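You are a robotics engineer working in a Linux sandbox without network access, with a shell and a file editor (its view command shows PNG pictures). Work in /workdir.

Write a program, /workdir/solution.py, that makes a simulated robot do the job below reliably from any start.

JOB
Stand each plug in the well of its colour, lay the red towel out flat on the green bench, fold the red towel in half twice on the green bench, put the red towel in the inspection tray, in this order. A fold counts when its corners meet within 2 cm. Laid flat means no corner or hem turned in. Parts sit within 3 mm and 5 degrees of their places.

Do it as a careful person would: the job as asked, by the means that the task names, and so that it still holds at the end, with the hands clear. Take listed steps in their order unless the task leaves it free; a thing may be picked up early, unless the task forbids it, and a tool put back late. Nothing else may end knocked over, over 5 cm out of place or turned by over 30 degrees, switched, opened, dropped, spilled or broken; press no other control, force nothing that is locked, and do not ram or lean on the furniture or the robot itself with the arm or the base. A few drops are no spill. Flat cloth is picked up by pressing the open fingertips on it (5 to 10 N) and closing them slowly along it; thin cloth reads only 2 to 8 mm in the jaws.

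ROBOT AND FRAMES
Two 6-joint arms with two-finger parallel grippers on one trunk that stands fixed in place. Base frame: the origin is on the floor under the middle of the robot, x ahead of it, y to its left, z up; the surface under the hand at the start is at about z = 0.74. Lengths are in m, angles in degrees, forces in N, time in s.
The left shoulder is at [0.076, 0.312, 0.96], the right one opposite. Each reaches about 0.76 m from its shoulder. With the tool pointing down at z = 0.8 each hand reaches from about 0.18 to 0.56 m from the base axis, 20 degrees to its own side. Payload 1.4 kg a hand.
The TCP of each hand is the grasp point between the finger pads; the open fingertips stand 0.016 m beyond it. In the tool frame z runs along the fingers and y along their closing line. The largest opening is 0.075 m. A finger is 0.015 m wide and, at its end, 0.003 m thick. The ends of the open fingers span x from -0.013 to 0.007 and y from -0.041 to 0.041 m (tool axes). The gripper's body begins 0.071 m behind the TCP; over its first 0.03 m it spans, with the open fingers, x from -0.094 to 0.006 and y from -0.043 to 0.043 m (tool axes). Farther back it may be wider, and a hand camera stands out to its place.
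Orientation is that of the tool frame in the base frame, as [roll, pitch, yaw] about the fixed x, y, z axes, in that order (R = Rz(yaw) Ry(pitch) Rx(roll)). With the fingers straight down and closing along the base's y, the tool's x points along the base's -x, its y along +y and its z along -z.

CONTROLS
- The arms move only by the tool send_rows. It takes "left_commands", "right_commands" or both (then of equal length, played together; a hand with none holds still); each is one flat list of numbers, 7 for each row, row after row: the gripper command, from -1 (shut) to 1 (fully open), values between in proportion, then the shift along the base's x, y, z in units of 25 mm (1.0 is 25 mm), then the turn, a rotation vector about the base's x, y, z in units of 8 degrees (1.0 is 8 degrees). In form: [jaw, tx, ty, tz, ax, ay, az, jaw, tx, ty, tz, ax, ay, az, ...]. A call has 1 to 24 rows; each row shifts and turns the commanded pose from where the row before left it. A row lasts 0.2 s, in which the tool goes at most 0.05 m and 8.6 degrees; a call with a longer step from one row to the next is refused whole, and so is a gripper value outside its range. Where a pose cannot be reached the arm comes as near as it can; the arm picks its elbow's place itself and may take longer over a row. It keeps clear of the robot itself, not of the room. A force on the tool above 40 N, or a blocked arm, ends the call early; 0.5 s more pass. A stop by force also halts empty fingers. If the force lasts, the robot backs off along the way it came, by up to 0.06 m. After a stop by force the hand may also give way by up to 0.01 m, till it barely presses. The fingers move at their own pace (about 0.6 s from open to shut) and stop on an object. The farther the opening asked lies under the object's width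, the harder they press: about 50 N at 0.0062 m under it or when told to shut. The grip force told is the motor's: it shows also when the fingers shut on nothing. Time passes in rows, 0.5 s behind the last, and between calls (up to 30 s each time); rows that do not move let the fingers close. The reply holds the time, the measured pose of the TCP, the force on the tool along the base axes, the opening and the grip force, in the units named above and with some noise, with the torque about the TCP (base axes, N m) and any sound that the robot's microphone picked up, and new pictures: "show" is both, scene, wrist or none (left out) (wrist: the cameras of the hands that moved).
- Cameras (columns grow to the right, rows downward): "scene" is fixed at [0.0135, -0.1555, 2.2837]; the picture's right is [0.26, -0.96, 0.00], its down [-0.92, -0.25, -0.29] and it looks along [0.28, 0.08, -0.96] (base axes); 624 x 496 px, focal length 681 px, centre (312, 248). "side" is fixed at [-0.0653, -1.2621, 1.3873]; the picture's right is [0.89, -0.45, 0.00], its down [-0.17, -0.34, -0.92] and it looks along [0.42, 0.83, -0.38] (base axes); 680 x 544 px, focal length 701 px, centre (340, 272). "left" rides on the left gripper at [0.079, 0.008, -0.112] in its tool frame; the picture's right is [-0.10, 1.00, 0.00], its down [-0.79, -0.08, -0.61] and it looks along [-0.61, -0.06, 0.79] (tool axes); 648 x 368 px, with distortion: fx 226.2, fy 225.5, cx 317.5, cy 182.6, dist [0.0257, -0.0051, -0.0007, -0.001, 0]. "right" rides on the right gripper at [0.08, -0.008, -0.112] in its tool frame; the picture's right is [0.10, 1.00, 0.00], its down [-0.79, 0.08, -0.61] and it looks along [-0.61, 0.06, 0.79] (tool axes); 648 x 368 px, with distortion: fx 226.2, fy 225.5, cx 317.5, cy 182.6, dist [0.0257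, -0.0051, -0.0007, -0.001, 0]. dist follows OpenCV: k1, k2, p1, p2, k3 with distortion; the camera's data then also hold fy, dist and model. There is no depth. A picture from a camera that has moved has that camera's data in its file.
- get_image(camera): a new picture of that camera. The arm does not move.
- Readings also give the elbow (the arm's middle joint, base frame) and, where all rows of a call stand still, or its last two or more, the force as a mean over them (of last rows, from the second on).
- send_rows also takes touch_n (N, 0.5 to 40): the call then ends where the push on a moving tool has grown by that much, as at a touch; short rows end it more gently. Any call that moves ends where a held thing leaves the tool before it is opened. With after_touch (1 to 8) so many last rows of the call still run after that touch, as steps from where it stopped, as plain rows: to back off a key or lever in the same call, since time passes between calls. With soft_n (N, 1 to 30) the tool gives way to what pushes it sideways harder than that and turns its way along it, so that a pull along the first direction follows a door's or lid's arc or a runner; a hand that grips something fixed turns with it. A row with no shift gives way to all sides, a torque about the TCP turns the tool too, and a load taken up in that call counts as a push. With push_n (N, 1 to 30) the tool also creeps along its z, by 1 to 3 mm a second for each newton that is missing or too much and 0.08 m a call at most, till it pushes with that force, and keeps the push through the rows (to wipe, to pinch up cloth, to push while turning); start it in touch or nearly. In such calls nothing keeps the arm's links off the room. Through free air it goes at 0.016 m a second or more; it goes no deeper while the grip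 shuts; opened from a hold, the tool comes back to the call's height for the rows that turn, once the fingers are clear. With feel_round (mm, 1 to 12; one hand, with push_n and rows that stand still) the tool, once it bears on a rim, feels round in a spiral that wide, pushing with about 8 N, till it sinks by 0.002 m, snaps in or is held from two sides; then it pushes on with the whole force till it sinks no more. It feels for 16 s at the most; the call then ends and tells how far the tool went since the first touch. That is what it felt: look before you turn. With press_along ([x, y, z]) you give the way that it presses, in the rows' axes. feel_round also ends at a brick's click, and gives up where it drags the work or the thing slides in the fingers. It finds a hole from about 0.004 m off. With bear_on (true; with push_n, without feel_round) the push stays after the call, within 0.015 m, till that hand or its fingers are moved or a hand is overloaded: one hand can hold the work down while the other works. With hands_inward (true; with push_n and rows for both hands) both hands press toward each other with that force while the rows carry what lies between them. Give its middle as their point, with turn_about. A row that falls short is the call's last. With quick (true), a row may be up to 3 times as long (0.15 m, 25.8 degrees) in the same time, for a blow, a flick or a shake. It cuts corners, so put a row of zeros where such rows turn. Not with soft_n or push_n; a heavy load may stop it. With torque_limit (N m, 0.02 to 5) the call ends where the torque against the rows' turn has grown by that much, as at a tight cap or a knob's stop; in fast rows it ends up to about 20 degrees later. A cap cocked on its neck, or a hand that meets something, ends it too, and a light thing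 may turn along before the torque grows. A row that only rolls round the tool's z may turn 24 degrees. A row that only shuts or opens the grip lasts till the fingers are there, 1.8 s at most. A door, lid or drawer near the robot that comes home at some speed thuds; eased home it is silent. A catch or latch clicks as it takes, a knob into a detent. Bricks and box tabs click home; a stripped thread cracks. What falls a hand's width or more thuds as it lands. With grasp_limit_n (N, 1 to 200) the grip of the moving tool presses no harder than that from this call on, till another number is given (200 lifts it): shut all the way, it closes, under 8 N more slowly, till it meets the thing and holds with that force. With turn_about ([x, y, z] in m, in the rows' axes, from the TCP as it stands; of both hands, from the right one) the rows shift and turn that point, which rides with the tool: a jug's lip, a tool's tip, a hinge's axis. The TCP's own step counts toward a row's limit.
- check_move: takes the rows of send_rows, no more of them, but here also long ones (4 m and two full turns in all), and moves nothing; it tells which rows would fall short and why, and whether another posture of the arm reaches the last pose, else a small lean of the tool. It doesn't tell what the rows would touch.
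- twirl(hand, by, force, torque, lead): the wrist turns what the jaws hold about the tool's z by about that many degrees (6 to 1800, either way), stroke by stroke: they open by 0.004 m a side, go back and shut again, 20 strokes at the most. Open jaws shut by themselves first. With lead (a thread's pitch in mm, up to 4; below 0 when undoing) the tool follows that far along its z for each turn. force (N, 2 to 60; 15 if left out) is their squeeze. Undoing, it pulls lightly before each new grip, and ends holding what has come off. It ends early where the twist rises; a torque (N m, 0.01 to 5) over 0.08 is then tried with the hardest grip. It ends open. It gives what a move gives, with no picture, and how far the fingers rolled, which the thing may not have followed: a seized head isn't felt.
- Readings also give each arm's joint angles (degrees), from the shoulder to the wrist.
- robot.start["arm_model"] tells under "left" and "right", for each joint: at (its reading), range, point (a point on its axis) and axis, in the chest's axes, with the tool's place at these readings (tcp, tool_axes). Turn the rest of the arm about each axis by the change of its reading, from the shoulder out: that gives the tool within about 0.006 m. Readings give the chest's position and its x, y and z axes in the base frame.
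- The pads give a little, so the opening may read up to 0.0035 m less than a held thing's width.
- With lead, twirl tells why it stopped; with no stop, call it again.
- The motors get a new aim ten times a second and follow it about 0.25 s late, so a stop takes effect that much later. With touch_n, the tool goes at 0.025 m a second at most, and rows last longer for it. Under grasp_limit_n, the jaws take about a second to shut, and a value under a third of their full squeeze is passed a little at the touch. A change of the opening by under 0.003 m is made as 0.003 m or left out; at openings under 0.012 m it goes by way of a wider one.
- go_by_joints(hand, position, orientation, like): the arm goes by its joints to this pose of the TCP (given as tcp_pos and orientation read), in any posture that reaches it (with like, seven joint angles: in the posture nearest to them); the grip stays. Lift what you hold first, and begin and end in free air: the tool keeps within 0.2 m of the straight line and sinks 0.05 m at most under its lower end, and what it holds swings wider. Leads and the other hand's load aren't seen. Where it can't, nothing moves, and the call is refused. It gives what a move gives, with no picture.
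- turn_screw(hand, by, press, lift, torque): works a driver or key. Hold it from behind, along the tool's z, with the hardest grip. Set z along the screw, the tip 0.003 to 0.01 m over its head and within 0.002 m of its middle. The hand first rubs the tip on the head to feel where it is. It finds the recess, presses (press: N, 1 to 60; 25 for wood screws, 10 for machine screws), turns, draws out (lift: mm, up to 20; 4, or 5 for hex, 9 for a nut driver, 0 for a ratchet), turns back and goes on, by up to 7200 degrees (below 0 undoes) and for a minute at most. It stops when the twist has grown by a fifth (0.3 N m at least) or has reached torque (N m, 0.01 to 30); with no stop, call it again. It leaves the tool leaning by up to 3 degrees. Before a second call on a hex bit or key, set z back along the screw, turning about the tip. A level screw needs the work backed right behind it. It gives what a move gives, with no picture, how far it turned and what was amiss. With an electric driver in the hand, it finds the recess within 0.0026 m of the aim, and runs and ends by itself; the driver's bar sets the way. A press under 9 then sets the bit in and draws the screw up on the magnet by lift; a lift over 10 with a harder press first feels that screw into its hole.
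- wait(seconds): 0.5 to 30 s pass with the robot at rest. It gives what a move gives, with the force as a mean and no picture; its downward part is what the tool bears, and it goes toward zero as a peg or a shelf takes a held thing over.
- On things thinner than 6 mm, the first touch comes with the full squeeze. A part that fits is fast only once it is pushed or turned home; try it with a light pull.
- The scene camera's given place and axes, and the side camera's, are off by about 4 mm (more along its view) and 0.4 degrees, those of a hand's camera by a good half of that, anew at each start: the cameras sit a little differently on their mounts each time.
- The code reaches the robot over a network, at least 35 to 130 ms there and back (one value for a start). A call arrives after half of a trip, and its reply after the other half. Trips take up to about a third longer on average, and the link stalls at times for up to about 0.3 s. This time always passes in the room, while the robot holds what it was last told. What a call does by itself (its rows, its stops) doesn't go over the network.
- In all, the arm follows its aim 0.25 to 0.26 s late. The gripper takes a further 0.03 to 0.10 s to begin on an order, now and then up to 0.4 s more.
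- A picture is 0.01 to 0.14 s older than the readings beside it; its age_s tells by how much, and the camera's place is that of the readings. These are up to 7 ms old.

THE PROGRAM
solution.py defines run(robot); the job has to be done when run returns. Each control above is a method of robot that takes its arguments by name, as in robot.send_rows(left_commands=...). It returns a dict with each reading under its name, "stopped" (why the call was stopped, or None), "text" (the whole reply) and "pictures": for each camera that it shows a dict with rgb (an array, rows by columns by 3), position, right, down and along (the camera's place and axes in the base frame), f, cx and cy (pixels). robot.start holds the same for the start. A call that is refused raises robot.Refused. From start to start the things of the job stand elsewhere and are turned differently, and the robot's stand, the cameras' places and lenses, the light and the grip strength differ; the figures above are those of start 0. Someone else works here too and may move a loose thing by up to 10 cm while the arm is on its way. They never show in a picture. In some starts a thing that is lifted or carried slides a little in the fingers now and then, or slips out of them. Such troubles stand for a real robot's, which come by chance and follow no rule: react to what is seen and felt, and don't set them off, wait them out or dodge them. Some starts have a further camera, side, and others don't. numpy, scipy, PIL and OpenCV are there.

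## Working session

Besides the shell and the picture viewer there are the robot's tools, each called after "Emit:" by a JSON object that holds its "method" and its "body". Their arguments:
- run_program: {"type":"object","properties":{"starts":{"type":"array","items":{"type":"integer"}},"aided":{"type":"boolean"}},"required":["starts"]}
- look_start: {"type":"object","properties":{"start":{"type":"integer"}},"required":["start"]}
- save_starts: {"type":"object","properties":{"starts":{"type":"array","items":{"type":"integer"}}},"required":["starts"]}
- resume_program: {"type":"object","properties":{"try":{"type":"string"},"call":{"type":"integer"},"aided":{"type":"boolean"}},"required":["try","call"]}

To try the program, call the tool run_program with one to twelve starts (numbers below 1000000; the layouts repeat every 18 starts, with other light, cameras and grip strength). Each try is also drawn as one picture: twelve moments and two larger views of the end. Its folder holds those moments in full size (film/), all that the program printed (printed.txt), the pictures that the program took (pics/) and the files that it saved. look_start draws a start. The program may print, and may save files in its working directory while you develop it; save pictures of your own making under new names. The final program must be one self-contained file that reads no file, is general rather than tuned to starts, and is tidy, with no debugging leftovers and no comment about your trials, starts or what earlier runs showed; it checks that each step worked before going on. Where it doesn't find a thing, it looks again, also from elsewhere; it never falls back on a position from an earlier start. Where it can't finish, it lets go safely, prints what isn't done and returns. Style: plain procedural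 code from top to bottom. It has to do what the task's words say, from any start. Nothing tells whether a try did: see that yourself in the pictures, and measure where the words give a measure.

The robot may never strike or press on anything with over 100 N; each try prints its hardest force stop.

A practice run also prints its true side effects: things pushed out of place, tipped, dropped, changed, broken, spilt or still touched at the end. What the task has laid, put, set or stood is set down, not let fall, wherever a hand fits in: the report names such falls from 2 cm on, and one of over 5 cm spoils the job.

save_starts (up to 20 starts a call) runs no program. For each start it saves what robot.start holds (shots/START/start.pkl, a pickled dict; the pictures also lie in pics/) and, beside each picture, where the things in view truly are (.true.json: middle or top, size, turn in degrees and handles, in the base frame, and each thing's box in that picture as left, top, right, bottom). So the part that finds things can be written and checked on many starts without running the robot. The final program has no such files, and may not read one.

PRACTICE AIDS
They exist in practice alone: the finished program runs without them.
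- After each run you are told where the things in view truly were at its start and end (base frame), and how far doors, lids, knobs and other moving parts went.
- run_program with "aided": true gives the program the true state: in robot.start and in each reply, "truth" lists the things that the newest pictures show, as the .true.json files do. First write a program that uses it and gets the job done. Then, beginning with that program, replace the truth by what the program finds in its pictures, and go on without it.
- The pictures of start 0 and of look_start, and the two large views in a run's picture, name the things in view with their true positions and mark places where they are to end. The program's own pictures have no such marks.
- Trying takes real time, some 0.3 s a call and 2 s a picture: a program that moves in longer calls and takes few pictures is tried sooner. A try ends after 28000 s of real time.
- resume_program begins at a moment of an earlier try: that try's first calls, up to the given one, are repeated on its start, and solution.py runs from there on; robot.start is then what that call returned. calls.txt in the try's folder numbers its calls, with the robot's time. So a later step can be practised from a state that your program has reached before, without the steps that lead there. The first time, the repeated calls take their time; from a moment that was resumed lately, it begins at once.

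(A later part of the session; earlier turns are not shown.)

```bash
cd /workdir; cat dev/devtools.py dev/towel_exp.py dev/t5_body.py dev/t8_body.py dev/all_body.py; cat dev/last.sh dev/tl.sh dev/tw.py dev/ends.py
```

```text
import pickle, os, sys, time
DEV = Record(n=0, notes=None, truth=None, truth0=None, calls=0, t0=time.time())
def note(*a):
    if DEV.notes is None:
        DEV.notes = open('notes.txt', 'w') if os.path.exists('calls.txt') or '/runs/' in os.getcwd() else sys.stdout
    with np.printoptions(precision=3, suppress=True, linewidth=200):
        print('[%d]' % DEV.calls, *[round(float(x), 4) if isinstance(x, (float, np.floating)) else x for x in a], file=DEV.notes, flush=True)
def dev_view(job, name, view, picture):
    if '/runs/' not in os.getcwd(): return
    DEV.n += 1
    os.makedirs('v', exist_ok=True)
    d = {k: v for k, v in vars(view).items() if k not in ('rgb', 'soft', 'light', 'bench', 'wood', 'red', 'hidden', 'shades')}
    d['png'] = cv2.imencode('.png', np.asarray(picture['rgb'])[..., ::-1])[1]
    d['hid'] = cv2.imencode('.png', (view.hidden > 0.5).astype(np.uint8))[1]; d.pop('gripper', None); d.update(rack=job.rack, leaflet=job.leaflet and vars(job.leaflet), truth0=DEV.truth0)
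    d.update(truth=DEV.truth, origin=job.origin, frame=job.frame, calls=DEV.calls, name=name)
    pickle.dump(d, open('v/%03d_%s.pkl' % (DEV.n, name), 'wb'))
    view.tag = DEV.n
class Spy:
    def __init__(s, robot):
        s._r = robot; s.start = robot.start; s.Refused = robot.Refused; DEV.truth = DEV.truth0 = robot.start.get('truth')
    def __getattr__(s, name):
        f = getattr(s._r, name)
        def g(**kw):
            DEV.calls += 1
            r = f(**kw)
            if r.get('pictures'): DEV.truth = r.get('truth')
            if r.get('stopped') and 'touch' not in r['stopped']: note('STOP', r['stopped'][:110])
            for k in r:
                if 'sound' in k or 'heard' in k: note('SOUND', k, r[k])
            return r
        return g
def true_thing(job, name):
    found = [t for t in DEV.truth or [] if t['name'] == name]
    return found[-1] if found else None
def true_frame(truth, frame):
    b = [t for t in truth if t['name'] == 'green bench' and 'top' in t][0]
    yaw = heading(frame[:, 0]); y = np.radians(b['yaw']); y += np.round((yaw - y) / (np.pi / 2)) * np.pi / 2
    return np.array(b['top']), rotation(EZ * y)
def to_bench(job, p):
    o, f = true_frame(DEV.truth0, job.frame) if DEV.truth0 else (job.origin, job.frame)
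    return (np.asarray(p, float) - o) @ f
def checkpoint(job, name):
    note('CHECKPOINT', name, 'call', DEV.calls, 'clock', job.reply.get('clock'))
    pickle.dump(({k: v for k, v in vars(job).items() if k not in ('robot', 'reply')}, DEV.calls), open('state_%s.pkl' % name, 'wb'))
def restore(robot, path):
    d, DEV.calls = pickle.load(open(path, 'rb'))
    job = Record(robot=robot, **d)
    job.reply = robot.wait(seconds=0.5); DEV.calls = int(open('/workdir/dev/call%d.txt' % start_number()).read())
    for h in HANDS:
        if job.reply[h + '_grip_width'] > 0.015: job.arms[h].opening = job.reply[h + '_grip_width']; job.arms[h].least_width = -1.0
    return job
def state(job, h, tag='', *more):
    r = job.reply; note(tag, h, pose(job, h)[0], 'F', r[h + '_force'], 'w', r[h + '_grip_width'], r[h + '_grip_force'], (r['stopped'] or '')[:16], *more)
def true_plug(job, colour):
    t = true_thing(job, colour + ' setting plug')
    return t and (to_bench(job, t['centre']), t['tilt'])
def check_plug(job, colour, fit, foot=None):
    t = true_plug(job, colour)
    note('  plug', colour, fit and round(float(fit.score), 2), fit and t and (fit.foot + 0.028 * fit.up - t[0]) * 1000, t, fit and np.degrees(np.arccos(fit.up[2])), '' if foot is None else (fit.foot - foot) * 1000)
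def check_held(job, hand, colour, view, grip, fit):
    t = true_plug(job, colour)
    note('  held', colour, 'w', job.reply[hand + '_grip_width'], round(float(fit.score), 2), t and ((view.tool[0] + view.tool[1] @ grip + 0.028 * EZ - t[0]) * 1000, (fit.foot + 0.028 * EZ - t[0]) * 1000, t[1]), 'drift', drift(job, hand, view) * 1000)
def towel_truth(job, tag=''):
    t = true_thing(job, 'red towel')
    if not t: return None
    C = to_bench(job, t['own_corners'])
    note('TOWEL', tag, C.ravel(), 'open', t['lies_open'], 'top', round(t['top_z'] - 0.74, 3), 'sides', length(C - np.roll(C, 1, 0)))
    return C
def side_shot(job):
    try: job.robot.get_image(camera='side')
    except Exception: pass
def start_number():
    import re
    return int(re.findall(r'start(\d+)', os.getcwd())[-1])
def look(job,tag,wrist=False):
    view=look_at_bench(job); C=towel_truth(job,tag); side_shot(job); view.mask=job.towel_map
    if wrist:
        mid=at_height(map_place(np.argwhere(job.towel_map).mean(0)),0.0)
        h=min(HANDS,key=lambda h:length(arm_base(job,h)-mid)); out=heading(mid-arm_base(job,h))
        P=eased(job,h,*upright(job,h,mid+0.2*EZ-0.03*direction(out),out))
        if P: travel(job,h,*P,rest=1); hand_view(job,h)
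    job.towel_map=job.towel_map&False
    return C,view
def resume(robot):
    spec=[l.split() for l in open('/workdir/dev/resume.txt') if l.split() and l.split()[0].endswith('start%d'%start_number())][-1]
    return restore(Spy(robot),'/workdir/runs/%s/state_%s.pkl'%(spec[0],spec[1])),spec[2:]
def nearest(C,p):
    d=length((C-p)[:,:2]); return int(np.argmin(d)),round(float(d.min()),3)
def spread_loop(job,count,fresh,forced=()):
    for k in range(count):
        C,view=look(job,'look%d'%k); checkpoint(job,'s%d'%k); towel=towel_in(view); H=hems(towel)
        if true_thing(job,'red towel')['lies_open']>0.975: return
        note('area',towel.area,'hems',[(round(float(h.cost),1),round(float(length(h.ends[0].tip-h.ends[1].tip)),3),[(nearest(C,e.tip),round(np.degrees(e.angle))) for e in h.ends]) for h in H[:3]])
        H=[h for h in H if len(forced)<=k or sorted(nearest(C,e.tip)[0] for e in h.ends)==sorted(map(int,forced[k]))]
        plans=[(h,plan_hem(job,towel,h)) for h in H[:4] if (h.cost<6 or len(forced)>k) and not fresh]; plans=[p for p in plans if p[1]]
        try:
            if plans:
                h,p=min(plans,key=lambda e:2*e[0].cost+0.3*e[1].cost); note('BY HEM',h.cost,p.cost,[(x.point,round(np.degrees(x.yaw)),round(np.degrees(np.arccos(-x.axes[2,2])))) for x in p.holds])
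                take_and_lay(job,p)
            else:
                p=plan_drag(job,towel); note('DRAG',p.hand,p.point); lay_by_ends(job,p)
        except (Slipped,Trouble) as e:
            note('SLIPPED',repr(e))
        let_go(job)
        fresh=False
    look(job,'end'); checkpoint(job,'end')
def run(robot):
    job,args=resume(robot)
    spread_loop(job,int(args[0]) if args else 4,not args,args[1:])
def report(job,tag,wrist=False):
    C,view=look(job,tag,wrist); T=towel_in(view); s,g=shape_of(T)
    note('SHAPE',tag,round(T.area/TOWEL_SIDE**2,3),s*1000,g*1000,'meet',np.array([c.meeting[:2] for c in four_corners(T)]).ravel(),'pair gaps',np.array([length(a-b) for a,b in itertools.combinations(C,2)])*1000)
    checkpoint(job,tag); return T
def tell(p): note('PLAN',p.cost,[(h.hand,h.point,round(np.degrees(wrapped(h.yaw))),round(np.degrees(np.arccos(min(1,-h.axes[2,2]))))) for h in p.holds])
def run(robot):
    job,args=resume(robot)
    T=report(job,'begin')
    for a in args:
        if '=' in a: setattr(TUNE,a.split('=')[0],float(a.split('=')[1])); continue
        try:
            if a=='f1': p=plan_first_fold(job,T); tell(p); carry(job,p,0.001)
            if a=='f2': p=plan_second_fold(job,T); tell(p); carry(job,p,0.0033)
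            if a=='tray': p=plan_tray(job,T); tell(p); carry(job,p,0.0033)
        except (Slipped,Trouble) as e: note('SLIPPED',repr(e))
        let_go(job); T=report(job,a,a!='f1')
def run(robot):
    job=new_job(Spy(robot))
    survey(job)
    for h in HANDS: calibrate(job,h)
    checkpoint(job,'cal')
    try: seat_plugs(job)
    except Trouble as e: print('TROUBLE',e)
    look_at_bench(job)
    checkpoint(job,'plugs')
    spread_loop(job,3,True)
#!/bin/bash
# notes of the newest runs (n back), without view lines
cd /workdir; for r in $(ls runs | tail -${1:-1}); do echo == $r; grep -v "\] view\|  tip \|STOP.*changed by as much" runs/$r/notes.txt | cut -c1-${2:-200}; done
#!/bin/bash
# compact towel log of runs matching a prefix
cd /workdir; for r in $(ls runs | grep "^$1"); do echo -n "$r: "; python3 - runs/$r/notes.txt <<'P'
import sys,re
L=open(sys.argv[1]).read().split('\n'); k=[i for i,l in enumerate(L) if 'CHECKPOINT plugs' in l]; L=L[k[0] if k else 0:]
o=[]
for l in L:
    if 'CHECKPOINT' in l: o.append('<%s@%s>'%(l.split()[2],l.split()[4]))
    elif ' TOWEL ' in l and ('look' in l or ' end ' in l or 'laid' in l): o.append(l.split()[2][:4]+'='+re.search(r'open (\S+)',l).group(1))
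    elif 'pinched' in l: o.append('p%s%.1f'%(l.split()[2][0],1000*float(re.search(r' w (\S+)',l).group(1))))
    elif 'taut' in l: o.append('taut%.3f'%float(l.split()[3]))
    elif 'DRAG' in l: o.append('DRAG')
    elif 'BY HEM' in l: o.append('HEM')
    elif 'SLIPPED' in l or 'STOP' in l and 'changed by as much' not in l or 'moved None' in l: o.append(l[l.index(']')+1:][:40])
print(' '.join(o))
P
done
# tw.py RUN [cams] [cols] [size] [first] [last]: crops round the red towel
import cv2,glob,sys,numpy as np,os
a=sys.argv[1:]+[None]*6
r=a[0] if '_' in a[0] else sorted(os.listdir('/workdir/runs'))[-int(a[0])]; pat=a[1] or 'side,scene,left,right'; cols=int(a[2] or 6); S=int(a[3] or 250)
fs=sorted((f for p in pat.split(',') for f in glob.glob(f'/workdir/runs/{r}/pics/*{p}.png') if '/000_' not in f),key=lambda f:int(os.path.basename(f).split('_')[0]))
fs=fs[int(a[4] or 0):int(a[5]) if a[5] else None]; ims=[]
for f in fs:
    i=cv2.imread(f); g=i.astype(np.float32); red=(g[...,2]-g[...,1]-np.abs(g[...,1]-g[...,0]))/(g.sum(2)+30)>0.13
    n,l,st,_=cv2.connectedComponentsWithStats(cv2.morphologyEx(red.astype(np.uint8),cv2.MORPH_CLOSE,np.ones((9,9))))
    if n>1:
        x,y,w,h,_=st[1+np.argmax(st[1:,4])]; s=max(w,h,150)*1.25; c=(x+w/2,y+h/2)
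    else: s=max(i.shape[:2]); c=(i.shape[1]/2,i.shape[0]/2)
    k=S/s; o=cv2.warpAffine(cv2.GaussianBlur(i,(0,0),max(0.01,0.35/k if k<1 else 0.01)),np.array([[k,0,S/2-k*c[0]],[0,k,S/2-k*c[1]]]),(S,S),flags=cv2.INTER_CUBIC)
    cv2.putText(o,os.path.basename(f)[:-4],(2,12),0,0.45,(255,0,255),1); ims.append(o)
cols=min(cols,len(ims)); out=np.zeros((-(-len(ims)//cols)*S,cols*S,3),np.uint8)
for k,i in enumerate(ims): out[k//cols*S:(k//cols+1)*S,k%cols*S:(k%cols+1)*S]=i
cv2.imwrite('/workdir/dev/a.png',out); print(len(ims))
# ends.py PREFIX [cam] [n]: last n crops of a camera in each run
import sys,os,subprocess,cv2,numpy as np
cam=sys.argv[2] if len(sys.argv)>2 else 'scene'; n=int(sys.argv[3]) if len(sys.argv)>3 else 1; S=int(sys.argv[4]) if len(sys.argv)>4 else 280; ims=[]
for r in sorted(os.listdir('/workdir/runs')):
    if r.startswith(sys.argv[1]):
        subprocess.run(['python3','/workdir/dev/tw.py',r,cam,str(n),str(S),str(-n)],capture_output=True); i=cv2.imread('/workdir/dev/a.png'); cv2.putText(i,r[4:],(2,S-6),0,0.5,(0,255,255),1)
        ims+= [i[:,k*S:(k+1)*S] for k in range(i.shape[1]//S)]
cols=max(n,1500//S//n*n); out=np.zeros((-(-len(ims)//cols)*S,cols*S,3),np.uint8)
for k,i in enumerate(ims): out[k//cols*S:(k//cols+1)*S,k%cols*S:(k%cols+1)*S]=i
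cv2.imwrite('/workdir/dev/a.png',out)
```

```bash
cd /workdir; cat src/50_calibrate.py src/62_plug_moves.py
```

```text
# ---------------------------------------------------------------- the hand cameras, which also calibrate the arms

def gripper_mask(view, place, axes, opening):
    mask = np.zeros(view.light.shape, np.uint8)
    body = np.array([[x, y, z] for x, z in ((0.008, -0.060), (-0.094, -0.060), (0.008, -0.13)) for y in (-0.048, 0.048)])
    for corners in (finger_corners(opening, -1), finger_corners(opening, 1), body):
        pixels = np.clip(project(view, place + corners @ axes.T), -2000, 2000)
        cv2.fillConvexPoly(mask, cv2.convexHull(pixels.astype(np.int32)), 1)
    return mask > 0


def camera_slopes(job, hand, q):
    """How the camera's place and turn depend on the arm's errors."""
    errors = job.arms[hand].errors
    place, axes = camera_pose(job, hand, q, errors)
    moved = [camera_pose(job, hand, q, errors + 1e-4 * step) for step in np.eye(len(errors))]
    return np.stack([np.r_[p - place, rotation_vector(a @ axes.T)] for p, a in moved], 1) / 1e-4


def rough_turn(view, edge_sets, pivot):
    """The turn of the camera about the fingertips that best lays the model edges on those in the picture."""
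    smooth = {edges.colour: cv2.GaussianBlur(getattr(view, edges.colour), (0, 0), 2) for edges in edge_sets}
    best = (-np.inf, None)
    for turn in itertools.product(np.arange(-9, 9.1, 1.5), np.arange(-9, 9.1, 1.5), (-3, -1, 1, 3)):
        turn = np.radians(turn)
        change = np.r_[np.cross(turn, view.place - pivot), turn]
        score = -200 * turn @ turn
        for edges in edge_sets:
            _, pixels, across = edge_pixels(nudged(view, change), edges)
            if len(pixels):
                rise = np.diff(sample(smooth[edges.colour], np.stack([pixels - 5 * across, pixels + 5 * across], 1)))
                score += np.sum(np.maximum(rise[:, 0], 0) * (sample(view.hidden, pixels) < 0.5))
        best = max(best, (score, change), key=lambda entry: entry[0])
    return best[1]


def with_picture(job, camera):
    """The latest readings with a new picture."""
    return {**job.reply, "pictures": job.robot.get_image(camera=camera)["pictures"]}


def hand_view(job, hand, reply=None):
    """A picture from a hand's camera. The edges of the bench and the rack in it fix where that camera truly is,
    and improve the estimate of the arm's errors. view.tool is the true pose of the tool."""
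    job.reply = reply or with_picture(job, hand)
    picture = job.reply["pictures"][hand]
    arm, q = job.arms[hand], read_joints(job, hand)
    view = add_colours(raw_view(picture))
    view.place, view.axes = camera_pose(job, hand, q, arm.errors)
    place, axes = true_pose(job, hand, q)
    view.gripper = gripper_mask(view, place, axes, job.reply[hand + "_grip_width"])
    view.hidden = (grown(view.gripper, 4) | arm_mask(job, view, other_hand(hand)) | stand_mask(job, view)).astype(np.float32)
    edge_sets = [bench_edges()]
    if job.rack is not None:
        edge_sets += [rack_edges(job.rack)] + [well_edges(job.rack, [c]) for c in COLOURS if c not in job.seated]
    slopes = camera_slopes(job, hand, q)
    doubt = slopes @ arm.doubt @ slopes.T + np.diag([0.0012] * 3 + [0.004] * 3) ** 2
    unsure = np.trace(doubt[3:, 3:]) > 0.025 ** 2
    start = rough_turn(view, edge_sets[:2], place) if unsure else None
    change, left, view.agreeing = fit_edges(lambda change: nudged(view, change), lambda _: edge_sets, doubt,
                                            (12, 7, 4, 2.5) if unsure else (7, 4, 2.5), start)
    surprise = change @ np.linalg.solve(doubt, change)
    note("view", hand, "agree", view.agreeing, "surprise", round(surprise, 1), change[:3] * 1000, np.degrees(change[3:]))  #DEV
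    if view.agreeing >= 15 and surprise < 40:
        gain = arm.doubt @ slopes.T @ np.linalg.inv(doubt)
        arm.errors = arm.errors + gain @ change
        arm.doubt = arm.doubt - gain @ (doubt - left) @ gain.T
        view = nudged(view, change)
    else:
        view.agreeing = 0
    axes = view.axes @ (rotation(arm.errors[15:18]) @ arm.mount_axes).T
    view.tool = view.place - axes @ (arm.mount_place + arm.errors[12:15]), axes
    dev_view(job, hand, view, picture)  #DEV
    return view


def finger_tip(view, pixel):
    """The end of the dark finger near this pixel, or None if the background hides it."""
    offsets = np.stack(np.meshgrid(np.arange(-10, 10.1, 0.25), np.arange(-10, 16.1, 0.25)), -1)
    patch = sample(view.light, pixel + offsets)
    dark, bright = np.percentile(patch[-24:], 15), np.median(patch[:12])
    if bright < 1.6 * dark or patch[:12].min() < (dark + bright) / 2:
        return None
    finger = blobs(patch < (dark + bright) / 2)[0]
    top = np.argmax(finger.sum(1) >= 8)
    if not 8 < top < 72 or finger[top + 12].sum() > 36:
        return None
    return pixel + offsets[top:top + 6][finger[top:top + 6]].mean(0)


def fit_mount(job, hand, view):
    """Improve the estimate of the camera's mount by where it sees the fingertips. Returns how many it saw."""
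    arm, seen = job.arms[hand], 0
    for side in (-1, 1):
        tip = np.array([0.0052, side * (job.reply[hand + "_grip_width"] / 2 + 0.002), TIP])

        def expected(errors):
            mounted = {"place": arm.mount_place + errors[12:15], "axes": rotation(errors[15:18]) @ arm.mount_axes}
            return project(Record(**{**vars(view), **mounted}), tip)

        pixel = expected(arm.errors)
        found = finger_tip(view, pixel)
        if found is not None:
            slopes = np.stack([expected(arm.errors + 1e-4 * step) - pixel for step in np.eye(len(arm.errors))], 1) / 1e-4
            doubt = slopes @ arm.doubt @ slopes.T + 0.5 ** 2 * np.eye(2)
            note("  tip", hand, side, found - pixel)  #DEV
            if (found - pixel) @ np.linalg.solve(doubt, found - pixel) < 20:
                gain = arm.doubt @ slopes.T @ np.linalg.inv(doubt)
                arm.errors, arm.doubt = arm.errors + gain @ (found - pixel), arm.doubt - gain @ slopes @ arm.doubt
                seen += 1
    return seen


def fit_arm(job, hand, replies):
    """Fit an arm's errors to some pictures. The first fit can go astray, so each picture in turn is tried as the first.
    Returns how many pictures agree."""
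    arm, fits = job.arms[hand], []
    usual = arm.errors, arm.doubt
    for first in range(len(replies)):
        (arm.errors, arm.doubt), agreeing = usual, []
        for reply in replies[first:] + replies[:first]:
            view = hand_view(job, hand, reply)
            fit_mount(job, hand, view)
            agreeing.append(view.agreeing)
        fits.append(Record(total=sum(agreeing), good=np.sum(np.array(agreeing) > 35), errors=arm.errors, doubt=arm.doubt))
        note("calibrated", hand, agreeing, np.degrees(arm.errors[:9]), arm.errors[9:15] * 1000)  #DEV
        if fits[-1].good >= max(3, 0.7 * len(replies)):
            break
    best = max(fits, key=lambda fit: fit.total)
    arm.errors, arm.doubt, job.reply = best.errors, best.doubt, replies[-1]
    return best.good


def calibrate(job, hand):
    """Look at the bench from poses all over the arm's range, to learn its errors and its camera's mount."""
    base, replies = arm_base(job, hand), []
    for x, y, turn in ((-0.22, 0.15, 0), (-0.25, 0.36, 40), (-0.10, 0.36, -30), (-0.12, 0.0, 35), (-0.25, -0.10, -40),
                       (-0.22, -0.32, 10), (-0.10, -0.32, -35), (-0.30, 0.10, 70)):
        out, distance = heading([x, y] - base[:2]), length([x, y] - base[:2])
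        place = at_height(base + direction(out) * np.clip(distance, 0.27, 0.52), 0.17)
        axes = tool_axes(out / 2 + np.radians(turn), np.radians(np.interp(distance, [0.3, 0.52], [5, 35])), out)
        q = motor_joints(job, hand, place, axes)
        if distance < 0.75 and slack(q) > 3 and room(job, hand, q) > 0.025:
            swing(job, hand, q, rest=1)
            replies.append(with_picture(job, hand))
    if not replies or fit_arm(job, hand, replies) < 2:
        raise Trouble("the %s hand's camera could not be matched to the bench" % hand)


def find_leaflet(view):
    """The leaning leaflet at the back of the bench: the middle of its foot, its axes and half its width; or None."""
    points = map_points()
    taken = (top_view(view, view.bench) < 0.5) & (top_view(view, view.red) < 0.5) & (top_view(view, view.light) > 0)
    pale = top_view(view, view.light) > 1.15 * np.median(view.light[view.bench > 0.6])
    paper = taken & pale & np.all(np.abs(points[..., :2]) < BENCH_HALF - 0.01, -1) & (points[..., 0] > -0.08)
    parts = [part for part in blobs(grown(shrunk(grown(paper, 2), 5), 3)) if part.sum() * CELL ** 2 > 0.02]
    if not parts:
        return None
    columns = np.flatnonzero(parts[0].any(0))
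    front = map_place(np.stack([parts[0].argmax(0)[columns], columns], 1))
    best = max(((np.abs(front @ direction(yaw)[:2] - offset) < 0.004).sum(), yaw, offset)
               for yaw in np.radians(np.arange(-30, 30.1, 1)) for offset in np.sort(front @ direction(yaw)[:2])[:40:8])
    _, yaw, offset = best
    across = front[np.abs(front @ direction(yaw)[:2] - offset) < 0.006] @ direction(yaw + np.pi / 2)[:2]
    foot = offset * direction(yaw) + (across.min() + across.max()) / 2 * direction(yaw + np.pi / 2)
    return Record(foot=foot, axes=rotation(EZ * yaw) @ rotation(EY * np.radians(27)),
                  half=max(0.215, np.ptp(across) / 2))


def survey(job):
    """Find the bench, the tray and the leaflet, and calibrate both arms against them."""
    for attempt in range(4):
        if find_bench(job):
            break
        for hand in HANDS:
            park(job, hand, away=True)
    else:
        raise Trouble("the bench was not found")
    everywhere = map_points()[::25, ::25].reshape(-1, 3)
    everywhere = everywhere[np.all(np.abs(everywhere[:, :2]) < BENCH_HALF, 1)]
    for attempt in range(4):
        for hand in HANDS:
            park(job, hand, everywhere if attempt % 2 == 0 else None, away=attempt % 2 == 1)
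        view = scene_view(job)
        job.rack, job.leaflet = find_rack(view), find_leaflet(view)
        if job.rack is not None:
            break
    else:
        raise Trouble("the tray was not found")
    note("rack", job.rack, "leaflet", job.leaflet and (job.leaflet.foot, job.leaflet.half))  #DEV
    return view


def new_job(robot):
    return Record(robot=robot, reply=robot.start, origin=BENCH_Z * EZ, frame=np.eye(3), scene=None, rack=None,
                  leaflet=None, plugs={}, seated=set(), confirmed=set(), tries=dict.fromkeys(COLOURS, 0), towel_map=None,
                  arms={hand: new_arm(robot.start, hand) for hand in HANDS})


# ---------------------------------------------------------------- finding the plugs

def loose_colours(job):
    return [colour for colour in COLOURS if colour not in job.seated]


def lost_colours(job):
    return [colour for colour in COLOURS if colour not in job.plugs]


def look_at_bench(job):
    """A picture from above with both arms out of the way; it renews what is known of the rack and the towel."""
    points = map_points()[::20, ::20].reshape(-1, 3)
    for hand in HANDS:
        park(job, hand, points[np.all(np.abs(points[:, :2]) < BENCH_HALF, 1)])
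    view = scene_view(job)
    rack = find_rack(view)
    if rack is not None and max(length(well_place(rack, c) - well_place(job.rack, c)) for c in COLOURS) > 0.003:
        job.rack = rack
        for colour in job.seated:
            job.plugs[colour].foot = well_place(rack, colour) + WELL_FLOOR * EZ
    red = blobs(grown(shrunk(top_view(view, view.red, 0.015) > 0.5, 2), 2))
    job.towel_map = red[0] if red else np.zeros(map_points().shape[:2], bool)
    return view


def viewpoints(job, target):
    """Poses from which a hand's camera sees a place from above, each from another side than those before."""
    options, sights = [], []
    for hand, turn, lean, back in itertools.product(HANDS, range(-135, 136, 45), (10, 30, 50), (0.14, 0.22)):
        out = heading(target - arm_base(job, hand))
        for toward in (out, out + np.radians(turn)):
            axes = tool_axes(out + np.radians(turn), np.radians(lean), toward)
            place = at_height(target, 0.04) - back * axes[:, 2]
            q = motor_joints(job, hand, place, axes)
            if slack(q) > 4 and room(job, hand, q) > 0.02:
                sight = unit(target - place - axes @ job.arms[hand].mount_place)
                options.append(Record(hand=hand, place=place, axes=axes, q=q, sight=sight, cost=3 * back + 1.5 * sight[2]))
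    while options:
        apart = lambda option: min([length(option.sight - sight) for sight in sights] + [0.7])
        best = min(options, key=lambda option: option.cost - 3 * apart(option)
                   + 0.1 * np.abs(option.q - read_joints(job, option.hand)).max())
        sights.append(best.sight)
        options = [option for option in options if apart(option) > 0.25]
        yield best


def note_plug(job, colour, fit):
    """Keep where a plug was found, and whether that is in its well."""
    if fit.up[2] > np.cos(np.radians(14)):
        fit.foot, fit.up = handle_middle(fit) - GRIP_HEIGHT * EZ, EZ
        ground = float(tray_height(job, fit.foot))
        fit.foot[2] = min([ground] + [WELL_FLOOR] * (ground == RACK_TOP), key=lambda floor: abs(floor - fit.foot[2]))
        if length(fit.foot - well_place(job.rack, colour) - WELL_FLOOR * EZ) < 0.005:
            job.seated.add(colour)
    job.plugs[colour] = fit


def inspect(job, target, count=3):
    """Look at a place from several sides for the plugs that are lost."""
    views = []
    for point in itertools.islice(viewpoints(job, target), count):
        if not lost_colours(job):
            break
        travel(job, point.hand, point.place, point.axes, rest=1)
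        views.append(hand_view(job, point.hand))
        for colour in lost_colours(job):
            fits = filter(None, (plug_in_two(job, (earlier, views[-1]), colour, target) for earlier in views[:-1]))
            fit = max(fits, key=lambda fit: fit.score, default=None)
            check_plug(job, colour, fit)  #DEV
            if fit and fit.score > 0.52 and all(length(handle_middle(fit) - handle_middle(other)) > 0.012
                                                for other in job.plugs.values()):
                note_plug(job, colour, fit)


def search_plugs(job, everywhere):
    """Look for the lost plugs where the scene camera shows their colours and round the towel; then, if so told, all over."""
    view = look_at_bench(job)
    leads = [fit.foot for lying in (False, True) for fit in plugs_in(job, view, lost_colours(job), lying).values()]
    if job.towel_map.any():
        leads.append(at_height(map_place(np.argwhere(job.towel_map).mean(0)), 0.0))
    if everywhere:
        leads += [at_height(job.rack, 0.0)] + [np.array([x, y, 0.0]) for x in (-0.25, 0.0) for y in (0.32, 0.0, -0.32)]
    for i, lead in enumerate(leads):
        if all(length(lead - earlier) > 0.05 for earlier in leads[:i]):
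            inspect(job, lead)


# ---------------------------------------------------------------- standing the plugs in their wells

def drift(job, hand, view):
    """How far the tool, as its camera finds it, is from where the arm's model has it."""
    return view.tool[0] - pose(job, hand)[0]


def settle(job, hand, place, axes):
    """Take out the last millimetres that friction leaves."""
    for _ in range(3):
        if length(pose(job, hand)[0] - place) < 0.0008:
            break
        move(job, {hand: [(place, axes)]}, rest=1)


def refit_plug(view, colour, plug):
    """Where a view shows a plug that is about where it was, or None. A flat sight says little about the distance."""
    middle = handle_middle(plug)
    fit = fit_plug([view], colour, [*middle, np.arccos(plug.up[2]), heading(plug.up)], [0.016, 0.016, 0, 0, 0.3 * (plug.up[2] < 1)])
    sight = unit(middle - view.place)
    away = unit(at_height(sight, 0.0))
    fit.foot = fit.foot - away * ((handle_middle(fit) - middle) @ away) * ramp(-sight[2], 0.6, 0.1)
    return fit if fit.score > 0.4 and length(handle_middle(fit) - middle) < 0.012 else None


def take_plug(job, colour, hold):
    """Look at the plug closely, grip its handle and lift it. Returns its foot in the tool frame, or None."""
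    hand, plug = hold.hand, job.plugs.pop(colour)
    job.arms[hand].opening = PLUG_OPENING
    travel(job, hand, grip_place(colour, plug.foot, plug.up, hold.axes) + 0.06 * EZ, hold.axes, rest=1)
    view = hand_view(job, hand)
    fit = refit_plug(view, colour, plug) or (plug if colour in job.confirmed else None)
    job.confirmed.discard(colour)
    check_plug(job, colour, fit)  #DEV
    if fit is None:
        return None
    foot, axes = fit.foot - drift(job, hand, view), rotation(EZ * (heading(fit.up) - heading(plug.up)) * (plug.up[2] < 1)) @ hold.axes
    place = grip_place(colour, foot, fit.up, axes)
    move(job, {hand: [(place + 0.032 * EZ, axes)]}, speed=0.08, rest=1)
    settle(job, hand, place + 0.032 * EZ, axes)
    if move(job, {hand: [(place, axes)]}, speed=0.04, rest=1, touch_n=TOUCH):
        settle(job, hand, place, axes)
    if pose(job, hand)[0][2] - place[2] < 0.008:
        set_jaws(job, hand, 0.0, rows=2)
    place, held = pose(job, hand)
    state(job, hand, "gripped")  #DEV
    width = job.reply[hand + "_grip_width"]
    if not 0.009 < width < (0.016 if fit.up[2] < 1 else 0.019):
        set_jaws(job, hand, PLUG_OPENING)
        shift(job, hand, 0.07 * EZ)
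        if fit.up[2] < 0.3 and abs(width + 0.001 - 2 * FOOT_RADIUS[colour]) < 0.002:
            # The jaws met the foot: the plug lies the other way round.
            job.plugs[colour] = Record(foot=at_height(fit.foot + PLUG_TOP * fit.up, fit.foot[2]), up=fit.up * [-1, -1, 1])
        return None
    job.arms[hand].least_width = 0.007
    shift(job, hand, CARRY_RISE * EZ, speed=0.10)
    return held.T @ (foot - place) * [1, 0, 1]


def carry_plug(job, hold, grip, foot):
    """Bring the held plug over a place, at the height that clears the other things."""
    travel(job, hold.hand, at_height(foot, CARRY_RISE) - hold.axes @ grip, hold.axes, height=0.08, rest=1)


def release_plug(job, hand):
    set_jaws(job, hand, PLUG_OPENING, rows=2)
    shift(job, hand, 0.06 * EZ, speed=0.08, rest=1)


def set_plug_down(job, colour, hold, grip):
    carry_plug(job, hold, grip, hold.foot)
    place = hold.foot - hold.axes @ grip
    move(job, {hold.hand: [(place + 0.02 * EZ, hold.axes)]}, speed=0.08, rest=1)
    move(job, {hold.hand: [(place - 0.008 * EZ, hold.axes)]}, speed=0.025, rest=1, touch_n=TOUCH)
    state(job, hold.hand, "set down", pose(job, hold.hand)[0] - place)  #DEV
    release_plug(job, hold.hand)
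    job.plugs[colour] = Record(foot=hold.foot, up=hold.up)


def well_in_view(job, view, colour):
    """The middle of a well's floor as this view shows it; None if the rack isn't where it was."""
    edges = lambda change: [rack_edges(job.rack + change), well_edges(job.rack + change, loose_colours(job))]
    change, _, agreeing = fit_edges(lambda _: view, edges, np.diag([0.002, 0.002, 0.012]) ** 2, (5, 3, 2))
    note("  rack", agreeing, change * 1000)  #DEV
    return well_place(job.rack + change, colour) + WELL_FLOOR * EZ if agreeing >= 18 else None


def insert_plug(job, colour, hold, grip):
    """Lower the held plug into its well and let go; if it won't go in, keep it and return False."""
    hand, axes, well, depth = hold.hand, hold.axes, hold.foot, RACK_TOP - WELL_FLOOR
    carry_plug(job, hold, grip, well)
    if well_in_view(job, hand_view(job, hand), colour) is None:
        return False
    for attempt in range(4):
        above = well - axes @ grip + (depth + 0.011) * EZ
        move(job, {hand: [(above, axes)]}, speed=0.08, rest=1)
        settle(job, hand, above, axes)
        view = hand_view(job, hand)
        seen = well_in_view(job, view, colour)
        well = well if seen is None else seen
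        tcp, held = view.tool
        fit = fit_foot(view, colour, tcp + held @ grip, EZ, np.array([0.0025, 0.001, 0.001 if attempt else 0.002]))
        check_held(job, hand, colour, view, grip, fit)  #DEV
        grip = held.T @ (fit.foot - tcp) if fit.score > 0.8 else grip
        place = well - held @ grip - drift(job, hand, view)
        settle(job, hand, at_height(place, above[2]), axes)
        move(job, {hand: [(place - 0.002 * EZ, axes)]}, speed=0.025, rest=1, touch_n=TOUCH)
        left = pose(job, hand)[0][2] - place[2]
        state(job, hand, "down", (pose(job, hand)[0] - place) * 1000)  #DEV
        if left > depth / 2 and attempt > 0:
            send(job, {hand: [[jaw(job, hand), 0, 0, 0, 0, 0, 0]] * 3}, push_n=8, feel_round=5, press_along=[0, 0, -1])
            state(job, hand, "felt", (pose(job, hand)[0] - place) * 1000, job.reply["text"][-200:])  #DEV
        if pose(job, hand)[0][2] - place[2] < depth / 2:
            release_plug(job, hand)
            return True
        grip = grip - held.T @ EZ * np.clip(left - depth, -0.002, 0.008)
        shift(job, hand, 0.025 * EZ, speed=0.05)
    return False


def shows_seated(job, view, colour):
    well = well_place(job.rack, colour) + WELL_FLOOR * EZ
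    fit = fit_plug([view], colour, [*well + GRIP_HEIGHT * EZ, 0, 0], [0.008, 0.008, 0, 0, 0])
    check_plug(job, colour, fit, well)  #DEV
    return fit.score > 0.33 and length(fit.foot - well) < 0.006


def move_plug(job, colour, plan):
    """Carry out a plan, and look for the plug again if it isn't where it should be."""
    where = plan.take.foot
    try:
        grip = take_plug(job, colour, plan.take)
        job.tries[colour] += grip is None or plan.last
        if grip is not None and not plan.last:
            set_plug_down(job, colour, plan.put, grip)
        elif grip is not None and insert_plug(job, colour, plan.put, grip):
            where = plan.put.foot
            if shows_seated(job, hand_view(job, plan.put.hand), colour):
                note_plug(job, colour, Record(foot=where, up=EZ))
        elif grip is not None:
            set_plug_down(job, colour, plan.take, grip)
            look_at_bench(job)
    except Slipped:
        note("SLIPPED", colour)  #DEV
        where = at_height(pose(job, plan.take.hand)[0], 0.0)
        set_jaws(job, plan.take.hand, PLUG_OPENING)
    if colour not in job.plugs:
        inspect(job, where)
        if colour in job.plugs and length(job.plugs[colour].foot - plan.take.foot) < 0.008:
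            job.confirmed.add(colour)


def next_plug(job):
    """The colour of the plug that is easiest to take and a plan for it, or None."""
    def effort(colour):
        plug = job.plugs[colour]
        takes = ways_to_hold(job, surroundings(job, colour), colour, plug.foot, plug.up, HOLDS, range(0, 360, 45))
        return min([take.cost for take in takes.values()] + [30]) + 2 * job.tries[colour]

    for colour in sorted((colour for colour in loose_colours(job) if colour in job.plugs), key=effort):
        plan = plan_plug(job, colour)
        if plan is not None:
            note("PLAN", colour, plan.take.hand, plan.cost, plan.take.foot, plan.take.up, plan.put.foot, np.degrees(np.arcsin(-plan.take.axes[2, 0])))  #DEV
            return colour, plan
    return None


def seat_plugs(job):
    view = look_at_bench(job)
    for colour, fit in plugs_in(job, view, lost_colours(job)).items():
        if fit.score > 0.6:
            note_plug(job, colour, fit)
    if lost_colours(job):
        search_plugs(job, everywhere=False)
    stuck = 0
    for _ in range(40):
        choice = next_plug(job)
        if choice is not None:
            move_plug(job, *choice)
        elif not loose_colours(job) or stuck == 3:
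            break
        else:
            stuck += 1
            uncovered = move_towel_aside(job) if stuck > 1 else None
            if uncovered is not None:
                inspect(job, uncovered)
            search_plugs(job, everywhere=True)
    if loose_colours(job):
        raise Trouble("not in their wells: the %s plugs" % ", ".join(loose_colours(job)))
```

```bash
cd /workdir; dev/tl.sh 022 | cut -c1-330; dev/tl.sh 028 | cut -c1-400; grep "TOWEL" runs/022_start5/notes.txt | cut -c1-200 | head -20; ls runs/028_start5/pics | tail -40 | tr '\n' ' '
```

```text
022_start1: <plugs@298> look=0.27 <s0@300> DRAG pl0.0 pl2.7 pr2.4 taut0.455 laid=0.5 pl1.5 taut0.334 laid=0.76 look=0.79 <s1@388> HEM pl2.1 pr1.5 taut0.329 laid=0.72 look=0.71 <s2@432> HEM pl2.1 pr2.4 taut0.329 laid=0.74 end=0.75 <end@474>
022_start11: <plugs@293> look=0.25 <s0@295> DRAG pl2.0 pr2.0 taut0.509 laid=0.48 pl0.0 pl2.0 taut0.336 laid=0.88 look=0.87 <s1@388> HEM pl2.3 pr1.6 taut0.342 laid=0.85 look=0.85 <s2@429> HEM pl2.3 pr2.0 taut0.346 laid=0.84 end=0.87 <end@469>
022_start12: <plugs@329> look=0.17 <s0@331> DRAG pl0.0  STOP stopped in row 3 (left hand): the  pl2.3 pr2.3 taut0.347 laid=0.38 pl1.9 taut0.248 laid=0.45 look=0.47 <s1@424> DRAG pl1.5 pr2.3 taut0.483 laid=0.56 pl1.7 taut0.289 laid=0.74 look=0.74 <s2@506> HEM pl1.7 pr1.7 taut0.334 laid=0.78 end=0.77 <end@549>
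022_start17: <plugs@266> look=0.2 <s0@268> DRAG pl1.6 pr0.2 pr1.6 taut0.379 laid=0.83 pl0.0 pl1.6 taut0.449 laid=0.4 look=0.51 <s1@375> HEM pl2.0 pr0.0  STOP stopped in row 3 (right hand): the pr0.0 pr2.2 taut0.305 laid=0.83 look=0.85 <s2@441> HEM pl1.6 pr2.5 taut0.347 laid=0.82 end=0.84 <end@485>
022_start2: <plugs@290> look=0.24 <s0@292> DRAG pr0.0 pr2.2 pl1.5 taut0.514 laid=0.45 pr0.0 pr2.0 taut0.343 laid=0.87 look=0.89 <s1@398> HEM pl1.5 pr1.8 taut0.339 laid=0.91 look=0.88 <s2@440> HEM pl1.8 pr1.8 taut0.340 laid=0.91 end=0.91 <end@482>
022_start4: <plugs@270> look=0.26 <s0@272> DRAG pr4.3 pl2.0 taut0.429 laid=0.46 pr1.5 taut0.298 laid=0.72 look=0.74 <s1@354> HEM pl1.9 pr1.7 taut0.314 laid=0.75 look=0.77 <s2@397> HEM pl2.6 pr1.9 taut0.308 laid=0.8 end=0.86 <end@437>
022_start5: <plugs@233> look=0.21 <s0@235> DRAG pr2.0 pl1.0 taut0.501 laid=0.46 pr1.9 taut0.340 laid=0.9 look=0.9 <s1@321> HEM pl1.9 pr2.4 taut0.340 laid=0.86 look=0.91 <s2@361> HEM pl0.0  STOP stopped in row 3 (left hand): the  pl2.4 pr2.4 taut0.329 laid=0.91 end=0.92 <end@410>
022_start6: <plugs@338> look=0.23 <s0@341> DRAG pl2.1 pr2.4 taut0.488 laid=0.54 pl0.0 pl0.0  STOP stopped in row 3 (left hand): the  pl2.1 taut0.309 laid=0.8 look=0.8 <s1@448> HEM pl2.4 pr1.8 taut0.335 laid=0.92 look=0.98 <s2@490>
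022_start7: <plugs@289> look=0.21 <s0@291> DRAG pl0.0  STOP stopped in row 3 (left hand): the  pl2.5 pr2.2 taut0.438 laid=0.49 pl2.0 taut0.338 laid=0.84 look=0.86 <s1@388> HEM pl2.5 pr2.2 taut0.359 laid=0.82 look=0.85 <s2@433> HEM pl1.7 pr1.7 taut0.336 laid=0.91 end=0.91 <end@477>
022_start8: <plugs@309> look=0.22 <s0@311> DRAG pl1.1 pr2.2 taut0.488 laid=0.57 pl0.0 pl1.9 taut0.304 laid=0.79 look=0.82 <s1@399> HEM pl2.2 pr0.0  STOP stopped in row 3 (right hand): the pr3.0 taut0.337 laid=0.81 look=0.83 <s2@450> HEM pl2.2 pr1.6 pr2.2 taut0.309 laid=0.9 end=0.91 <end@503>
028_start5: <begin@324> pl1.9 pr1.9 taut0.265 laid=0.79 <hem1@363> pl0.0 pl0.0  STOP stopped in row 3 (left hand): the  pl3.4 pr1.5 taut0.268 laid=0.71 <hem2@423>
[234] TOWEL look0 [-0.114  0.084  0.001 -0.075 -0.02   0.015 -0.206  0.147  0.001 -0.131  0.204  0.001] open 0.21 top 0.07 sides [0.121 0.112 0.213 0.094]
[253] TOWEL dragged [ 0.008  0.079  0.001 -0.102 -0.115  0.044 -0.122  0.227  0.004 -0.217  0.276  0.003] open 0.5 top 0.067 sides [0.299 0.227 0.345 0.107]
[286] TOWEL hanging [ 0.075  0.155  0.226  0.102 -0.06   0.398  0.101  0.257  0.319  0.054  0.432  0.385] open 0.27 top 0.401 sides [0.32  0.277 0.327 0.193]
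[289] TOWEL laid [-0.132  0.118  0.001 -0.253 -0.086  0.007 -0.199  0.23   0.009 -0.306  0.416  0.01 ] open 0.46 top 0.051 sides [0.345 0.237 0.321 0.215]
[311] TOWEL hanging [ 0.064  0.006  0.358  0.052 -0.022  0.04   0.033  0.327  0.025  0.042  0.349  0.367] open 0.07 top 0.371 sides [0.344 0.319 0.35  0.343]
[314] TOWEL laid [-0.296  0.001  0.003  0.002 -0.009  0.001 -0.004  0.346  0.008 -0.309  0.343  0.014] open 0.9 top 0.017 sides [0.342 0.298 0.355 0.305]
[320] TOWEL look1 [-0.292 -0.004  0.003  0.    -0.008  0.001 -0.003  0.348  0.008 -0.308  0.337  0.021] open 0.9 top 0.021 sides [0.342 0.292 0.356 0.305]
[351] TOWEL hanging [0.055 0.004 0.368 0.058 0.007 0.056 0.045 0.363 0.056 0.059 0.368 0.365] open 0.07 top 0.376 sides [0.364 0.312 0.356 0.309]
[354] TOWEL laid [-0.304  0.004  0.01  -0.005  0.021  0.001 -0.026  0.378  0.009 -0.302  0.365  0.005] open 0.86 top 0.024 sides [0.361 0.3   0.358 0.276]
[360] TOWEL look2 [-0.3    0.002  0.002 -0.004  0.022  0.001 -0.028  0.377  0.008 -0.321  0.35   0.014] open 0.91 top 0.014 sides [0.349 0.297 0.356 0.294]
[400] TOWEL hanging [0.048 0.012 0.356 0.041 0.01  0.047 0.048 0.367 0.049 0.03  0.365 0.368] open 0.1 top 0.373 sides [0.354 0.309 0.357 0.32 ]
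[403] TOWEL laid [-0.307  0.013  0.007 -0.009  0.001  0.001  0.     0.357  0.008 -0.308  0.361  0.026] open 0.91 top 0.031 sides [0.349 0.298 0.356 0.309]
[409] TOWEL end [-0.301  0.013  0.003 -0.009  0.001  0.001  0.     0.357  0.009 -0.296  0.361  0.014] open 0.92 top 0.021 sides [0.348 0.292 0.356 0.296]
364_side.json 364_side.png 366_scene.json 366_scene.png 367_side.json 367_side.png 370_left.json 370_left.png 381_right.json 381_right.png 397_side.json 397_side.png 400_side.json 400_side.png 407_scene.json 407_scene.png 408_side.json 408_side.png 411_left.json 411_left.png 423_left.json 423_left.png 434_left.json 434_left.png 444_right.json 444_right.png 460_side.json 460_side.png 463_side.json 463_side.png 469_scene.json 469_scene.png 470_side.json 470_side.png 
```

```bash
cd /workdir; python3 dev/ends.py 022 scene 1 280; cat src/60_plugs.py | head -70
```

```text
# ---------------------------------------------------------------- choosing how to hold a plug

def gripper_points(opening):
    """Points all over the fingers, the gripper's body and the camera, in the tool frame."""
    points = []
    for z in np.linspace(TIP, -0.064, 15):
        back, thick = np.interp(z, [-0.064, TIP], [-0.094, -0.010]), np.interp(z, [-0.064, TIP], [0.027, 0.003])
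        points += [[x, side * (opening / 2 + y), z] for x in np.linspace(back, 0.006, 2 + int(-back / 0.006))
                   for y in (0, thick) for side in (-1, 1)]
    points += [[x, y, z] for x in np.linspace(-0.094, 0.006, 9) for y in np.linspace(-0.048, 0.048, 9) for z in (-0.066, -0.10)]
    points += [[x, y, z] for x, z in ((0.066, -0.122), (0.080, -0.111), (0.094, -0.100), (0.102, -0.110), (0.110, -0.121))
               for y in (-0.024, -0.008, 0.008, 0.024)]
    return np.array(points)


def height_chart(job, margin, without=None):
    """Heights of the hard things on the map, each made wider by a margin."""
    points = map_points()
    chart = tray_height(job, points, margin)
    for colour, plug in job.plugs.items():
        if colour != without:
            for along, radius in ((0.005, FOOT_RADIUS[colour]), (FOOT_TOP, FOOT_RADIUS[colour]), (0.04, 0.008), (PLUG_TOP, 0.008)):
                middle = plug.foot + along * plug.up
                covered = length(points[..., :2] - middle[:2]) < radius + margin
                chart = np.maximum(chart, covered * (middle[2] + radius * length(plug.up[:2])))
    return chart.astype(np.float32)


def surroundings(job, without=None):
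    """Height charts of what the gripper must not touch, and of what it had better not."""
    towel = np.minimum(2.5 * CELL * ndimage.distance_transform_edt(job.towel_map) + 0.015, 0.07) * job.towel_map
    return Record(hard=height_chart(job, 0.003, without), points=gripper_points(PLUG_OPENING),
                  soft=np.maximum(height_chart(job, 0.012, without), towel).astype(np.float32))


def pose_cost(job, around, hand, place, axes):
    """How awkward it is to come straight down to this pose; infinite if it cannot be done."""
    low, high = (motor_joints(job, hand, place + rise * EZ, axes) for rise in (0.0, CARRY_RISE))
    spare = min(slack(low), slack(high))
    if spare < 2:
        return np.inf
    gap = min(room(job, hand, low, PLUG_OPENING), room(job, hand, high, PLUG_OPENING))
    points = place + around.points @ axes.T
    if gap < 0.004 or np.min(points[:, 2] - map_value(around.hard, points)) < 0.001:
        return np.inf
    brushed = np.maximum(map_value(around.soft, points) - points[:, 2], 0)
    return (3 * ramp(spare, 15, 2) + 3 * ramp(gap, 0.03, 0.004) + 12 * np.sqrt(brushed.sum())
            + abs(low[4]) + 0.3 * abs(low[5]))


def grip_place(colour, foot, up, axes):
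    """Where the TCP goes to hold a plug by its handle: a little way onto the pads, with the fingertips off the ground."""
    place = foot + GRIP_HEIGHT * up - 0.002 * unit(np.cross(axes[:, 1], up)) * np.sign(axes[:, 2] @ up - 1e-6)
    lowest = min(place[2] + axes[2] @ [x, 0, TIP] for x in (-0.010, 0.006))
    return place + max(foot[2] - FOOT_RADIUS[colour] * length(up[:2]) + 0.003 - lowest, 0) * EZ


def ways_to_hold(job, around, colour, foot, up, choices, yaws=range(0, 360, 15)):
    """For each choice of hand and of lean from the plug's axis, the best way to hold a plug in this pose."""
    tilt, holds = rotation(unit(np.cross(EZ, up)) * np.arccos(min(up[2], 1))), {}
    for (hand, lean), yaw in itertools.product(choices, yaws):
        axes = tilt @ tool_axes(heading(up) + np.radians(yaw), np.radians(lean))
        if abs(axes[2, 1]) < 0.2 and axes[2, 2] < 0:
            cost = pose_cost(job, around, hand, grip_place(colour, foot, up, axes), axes) + (np.arccos(min(-axes[2, 2], 1)) / 0.5) ** 2
            if cost < (holds[hand, lean].cost if (hand, lean) in holds else np.inf):
                holds[hand, lean] = Record(cost=cost, hand=hand, axes=axes, foot=foot, up=up)
    return holds
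```

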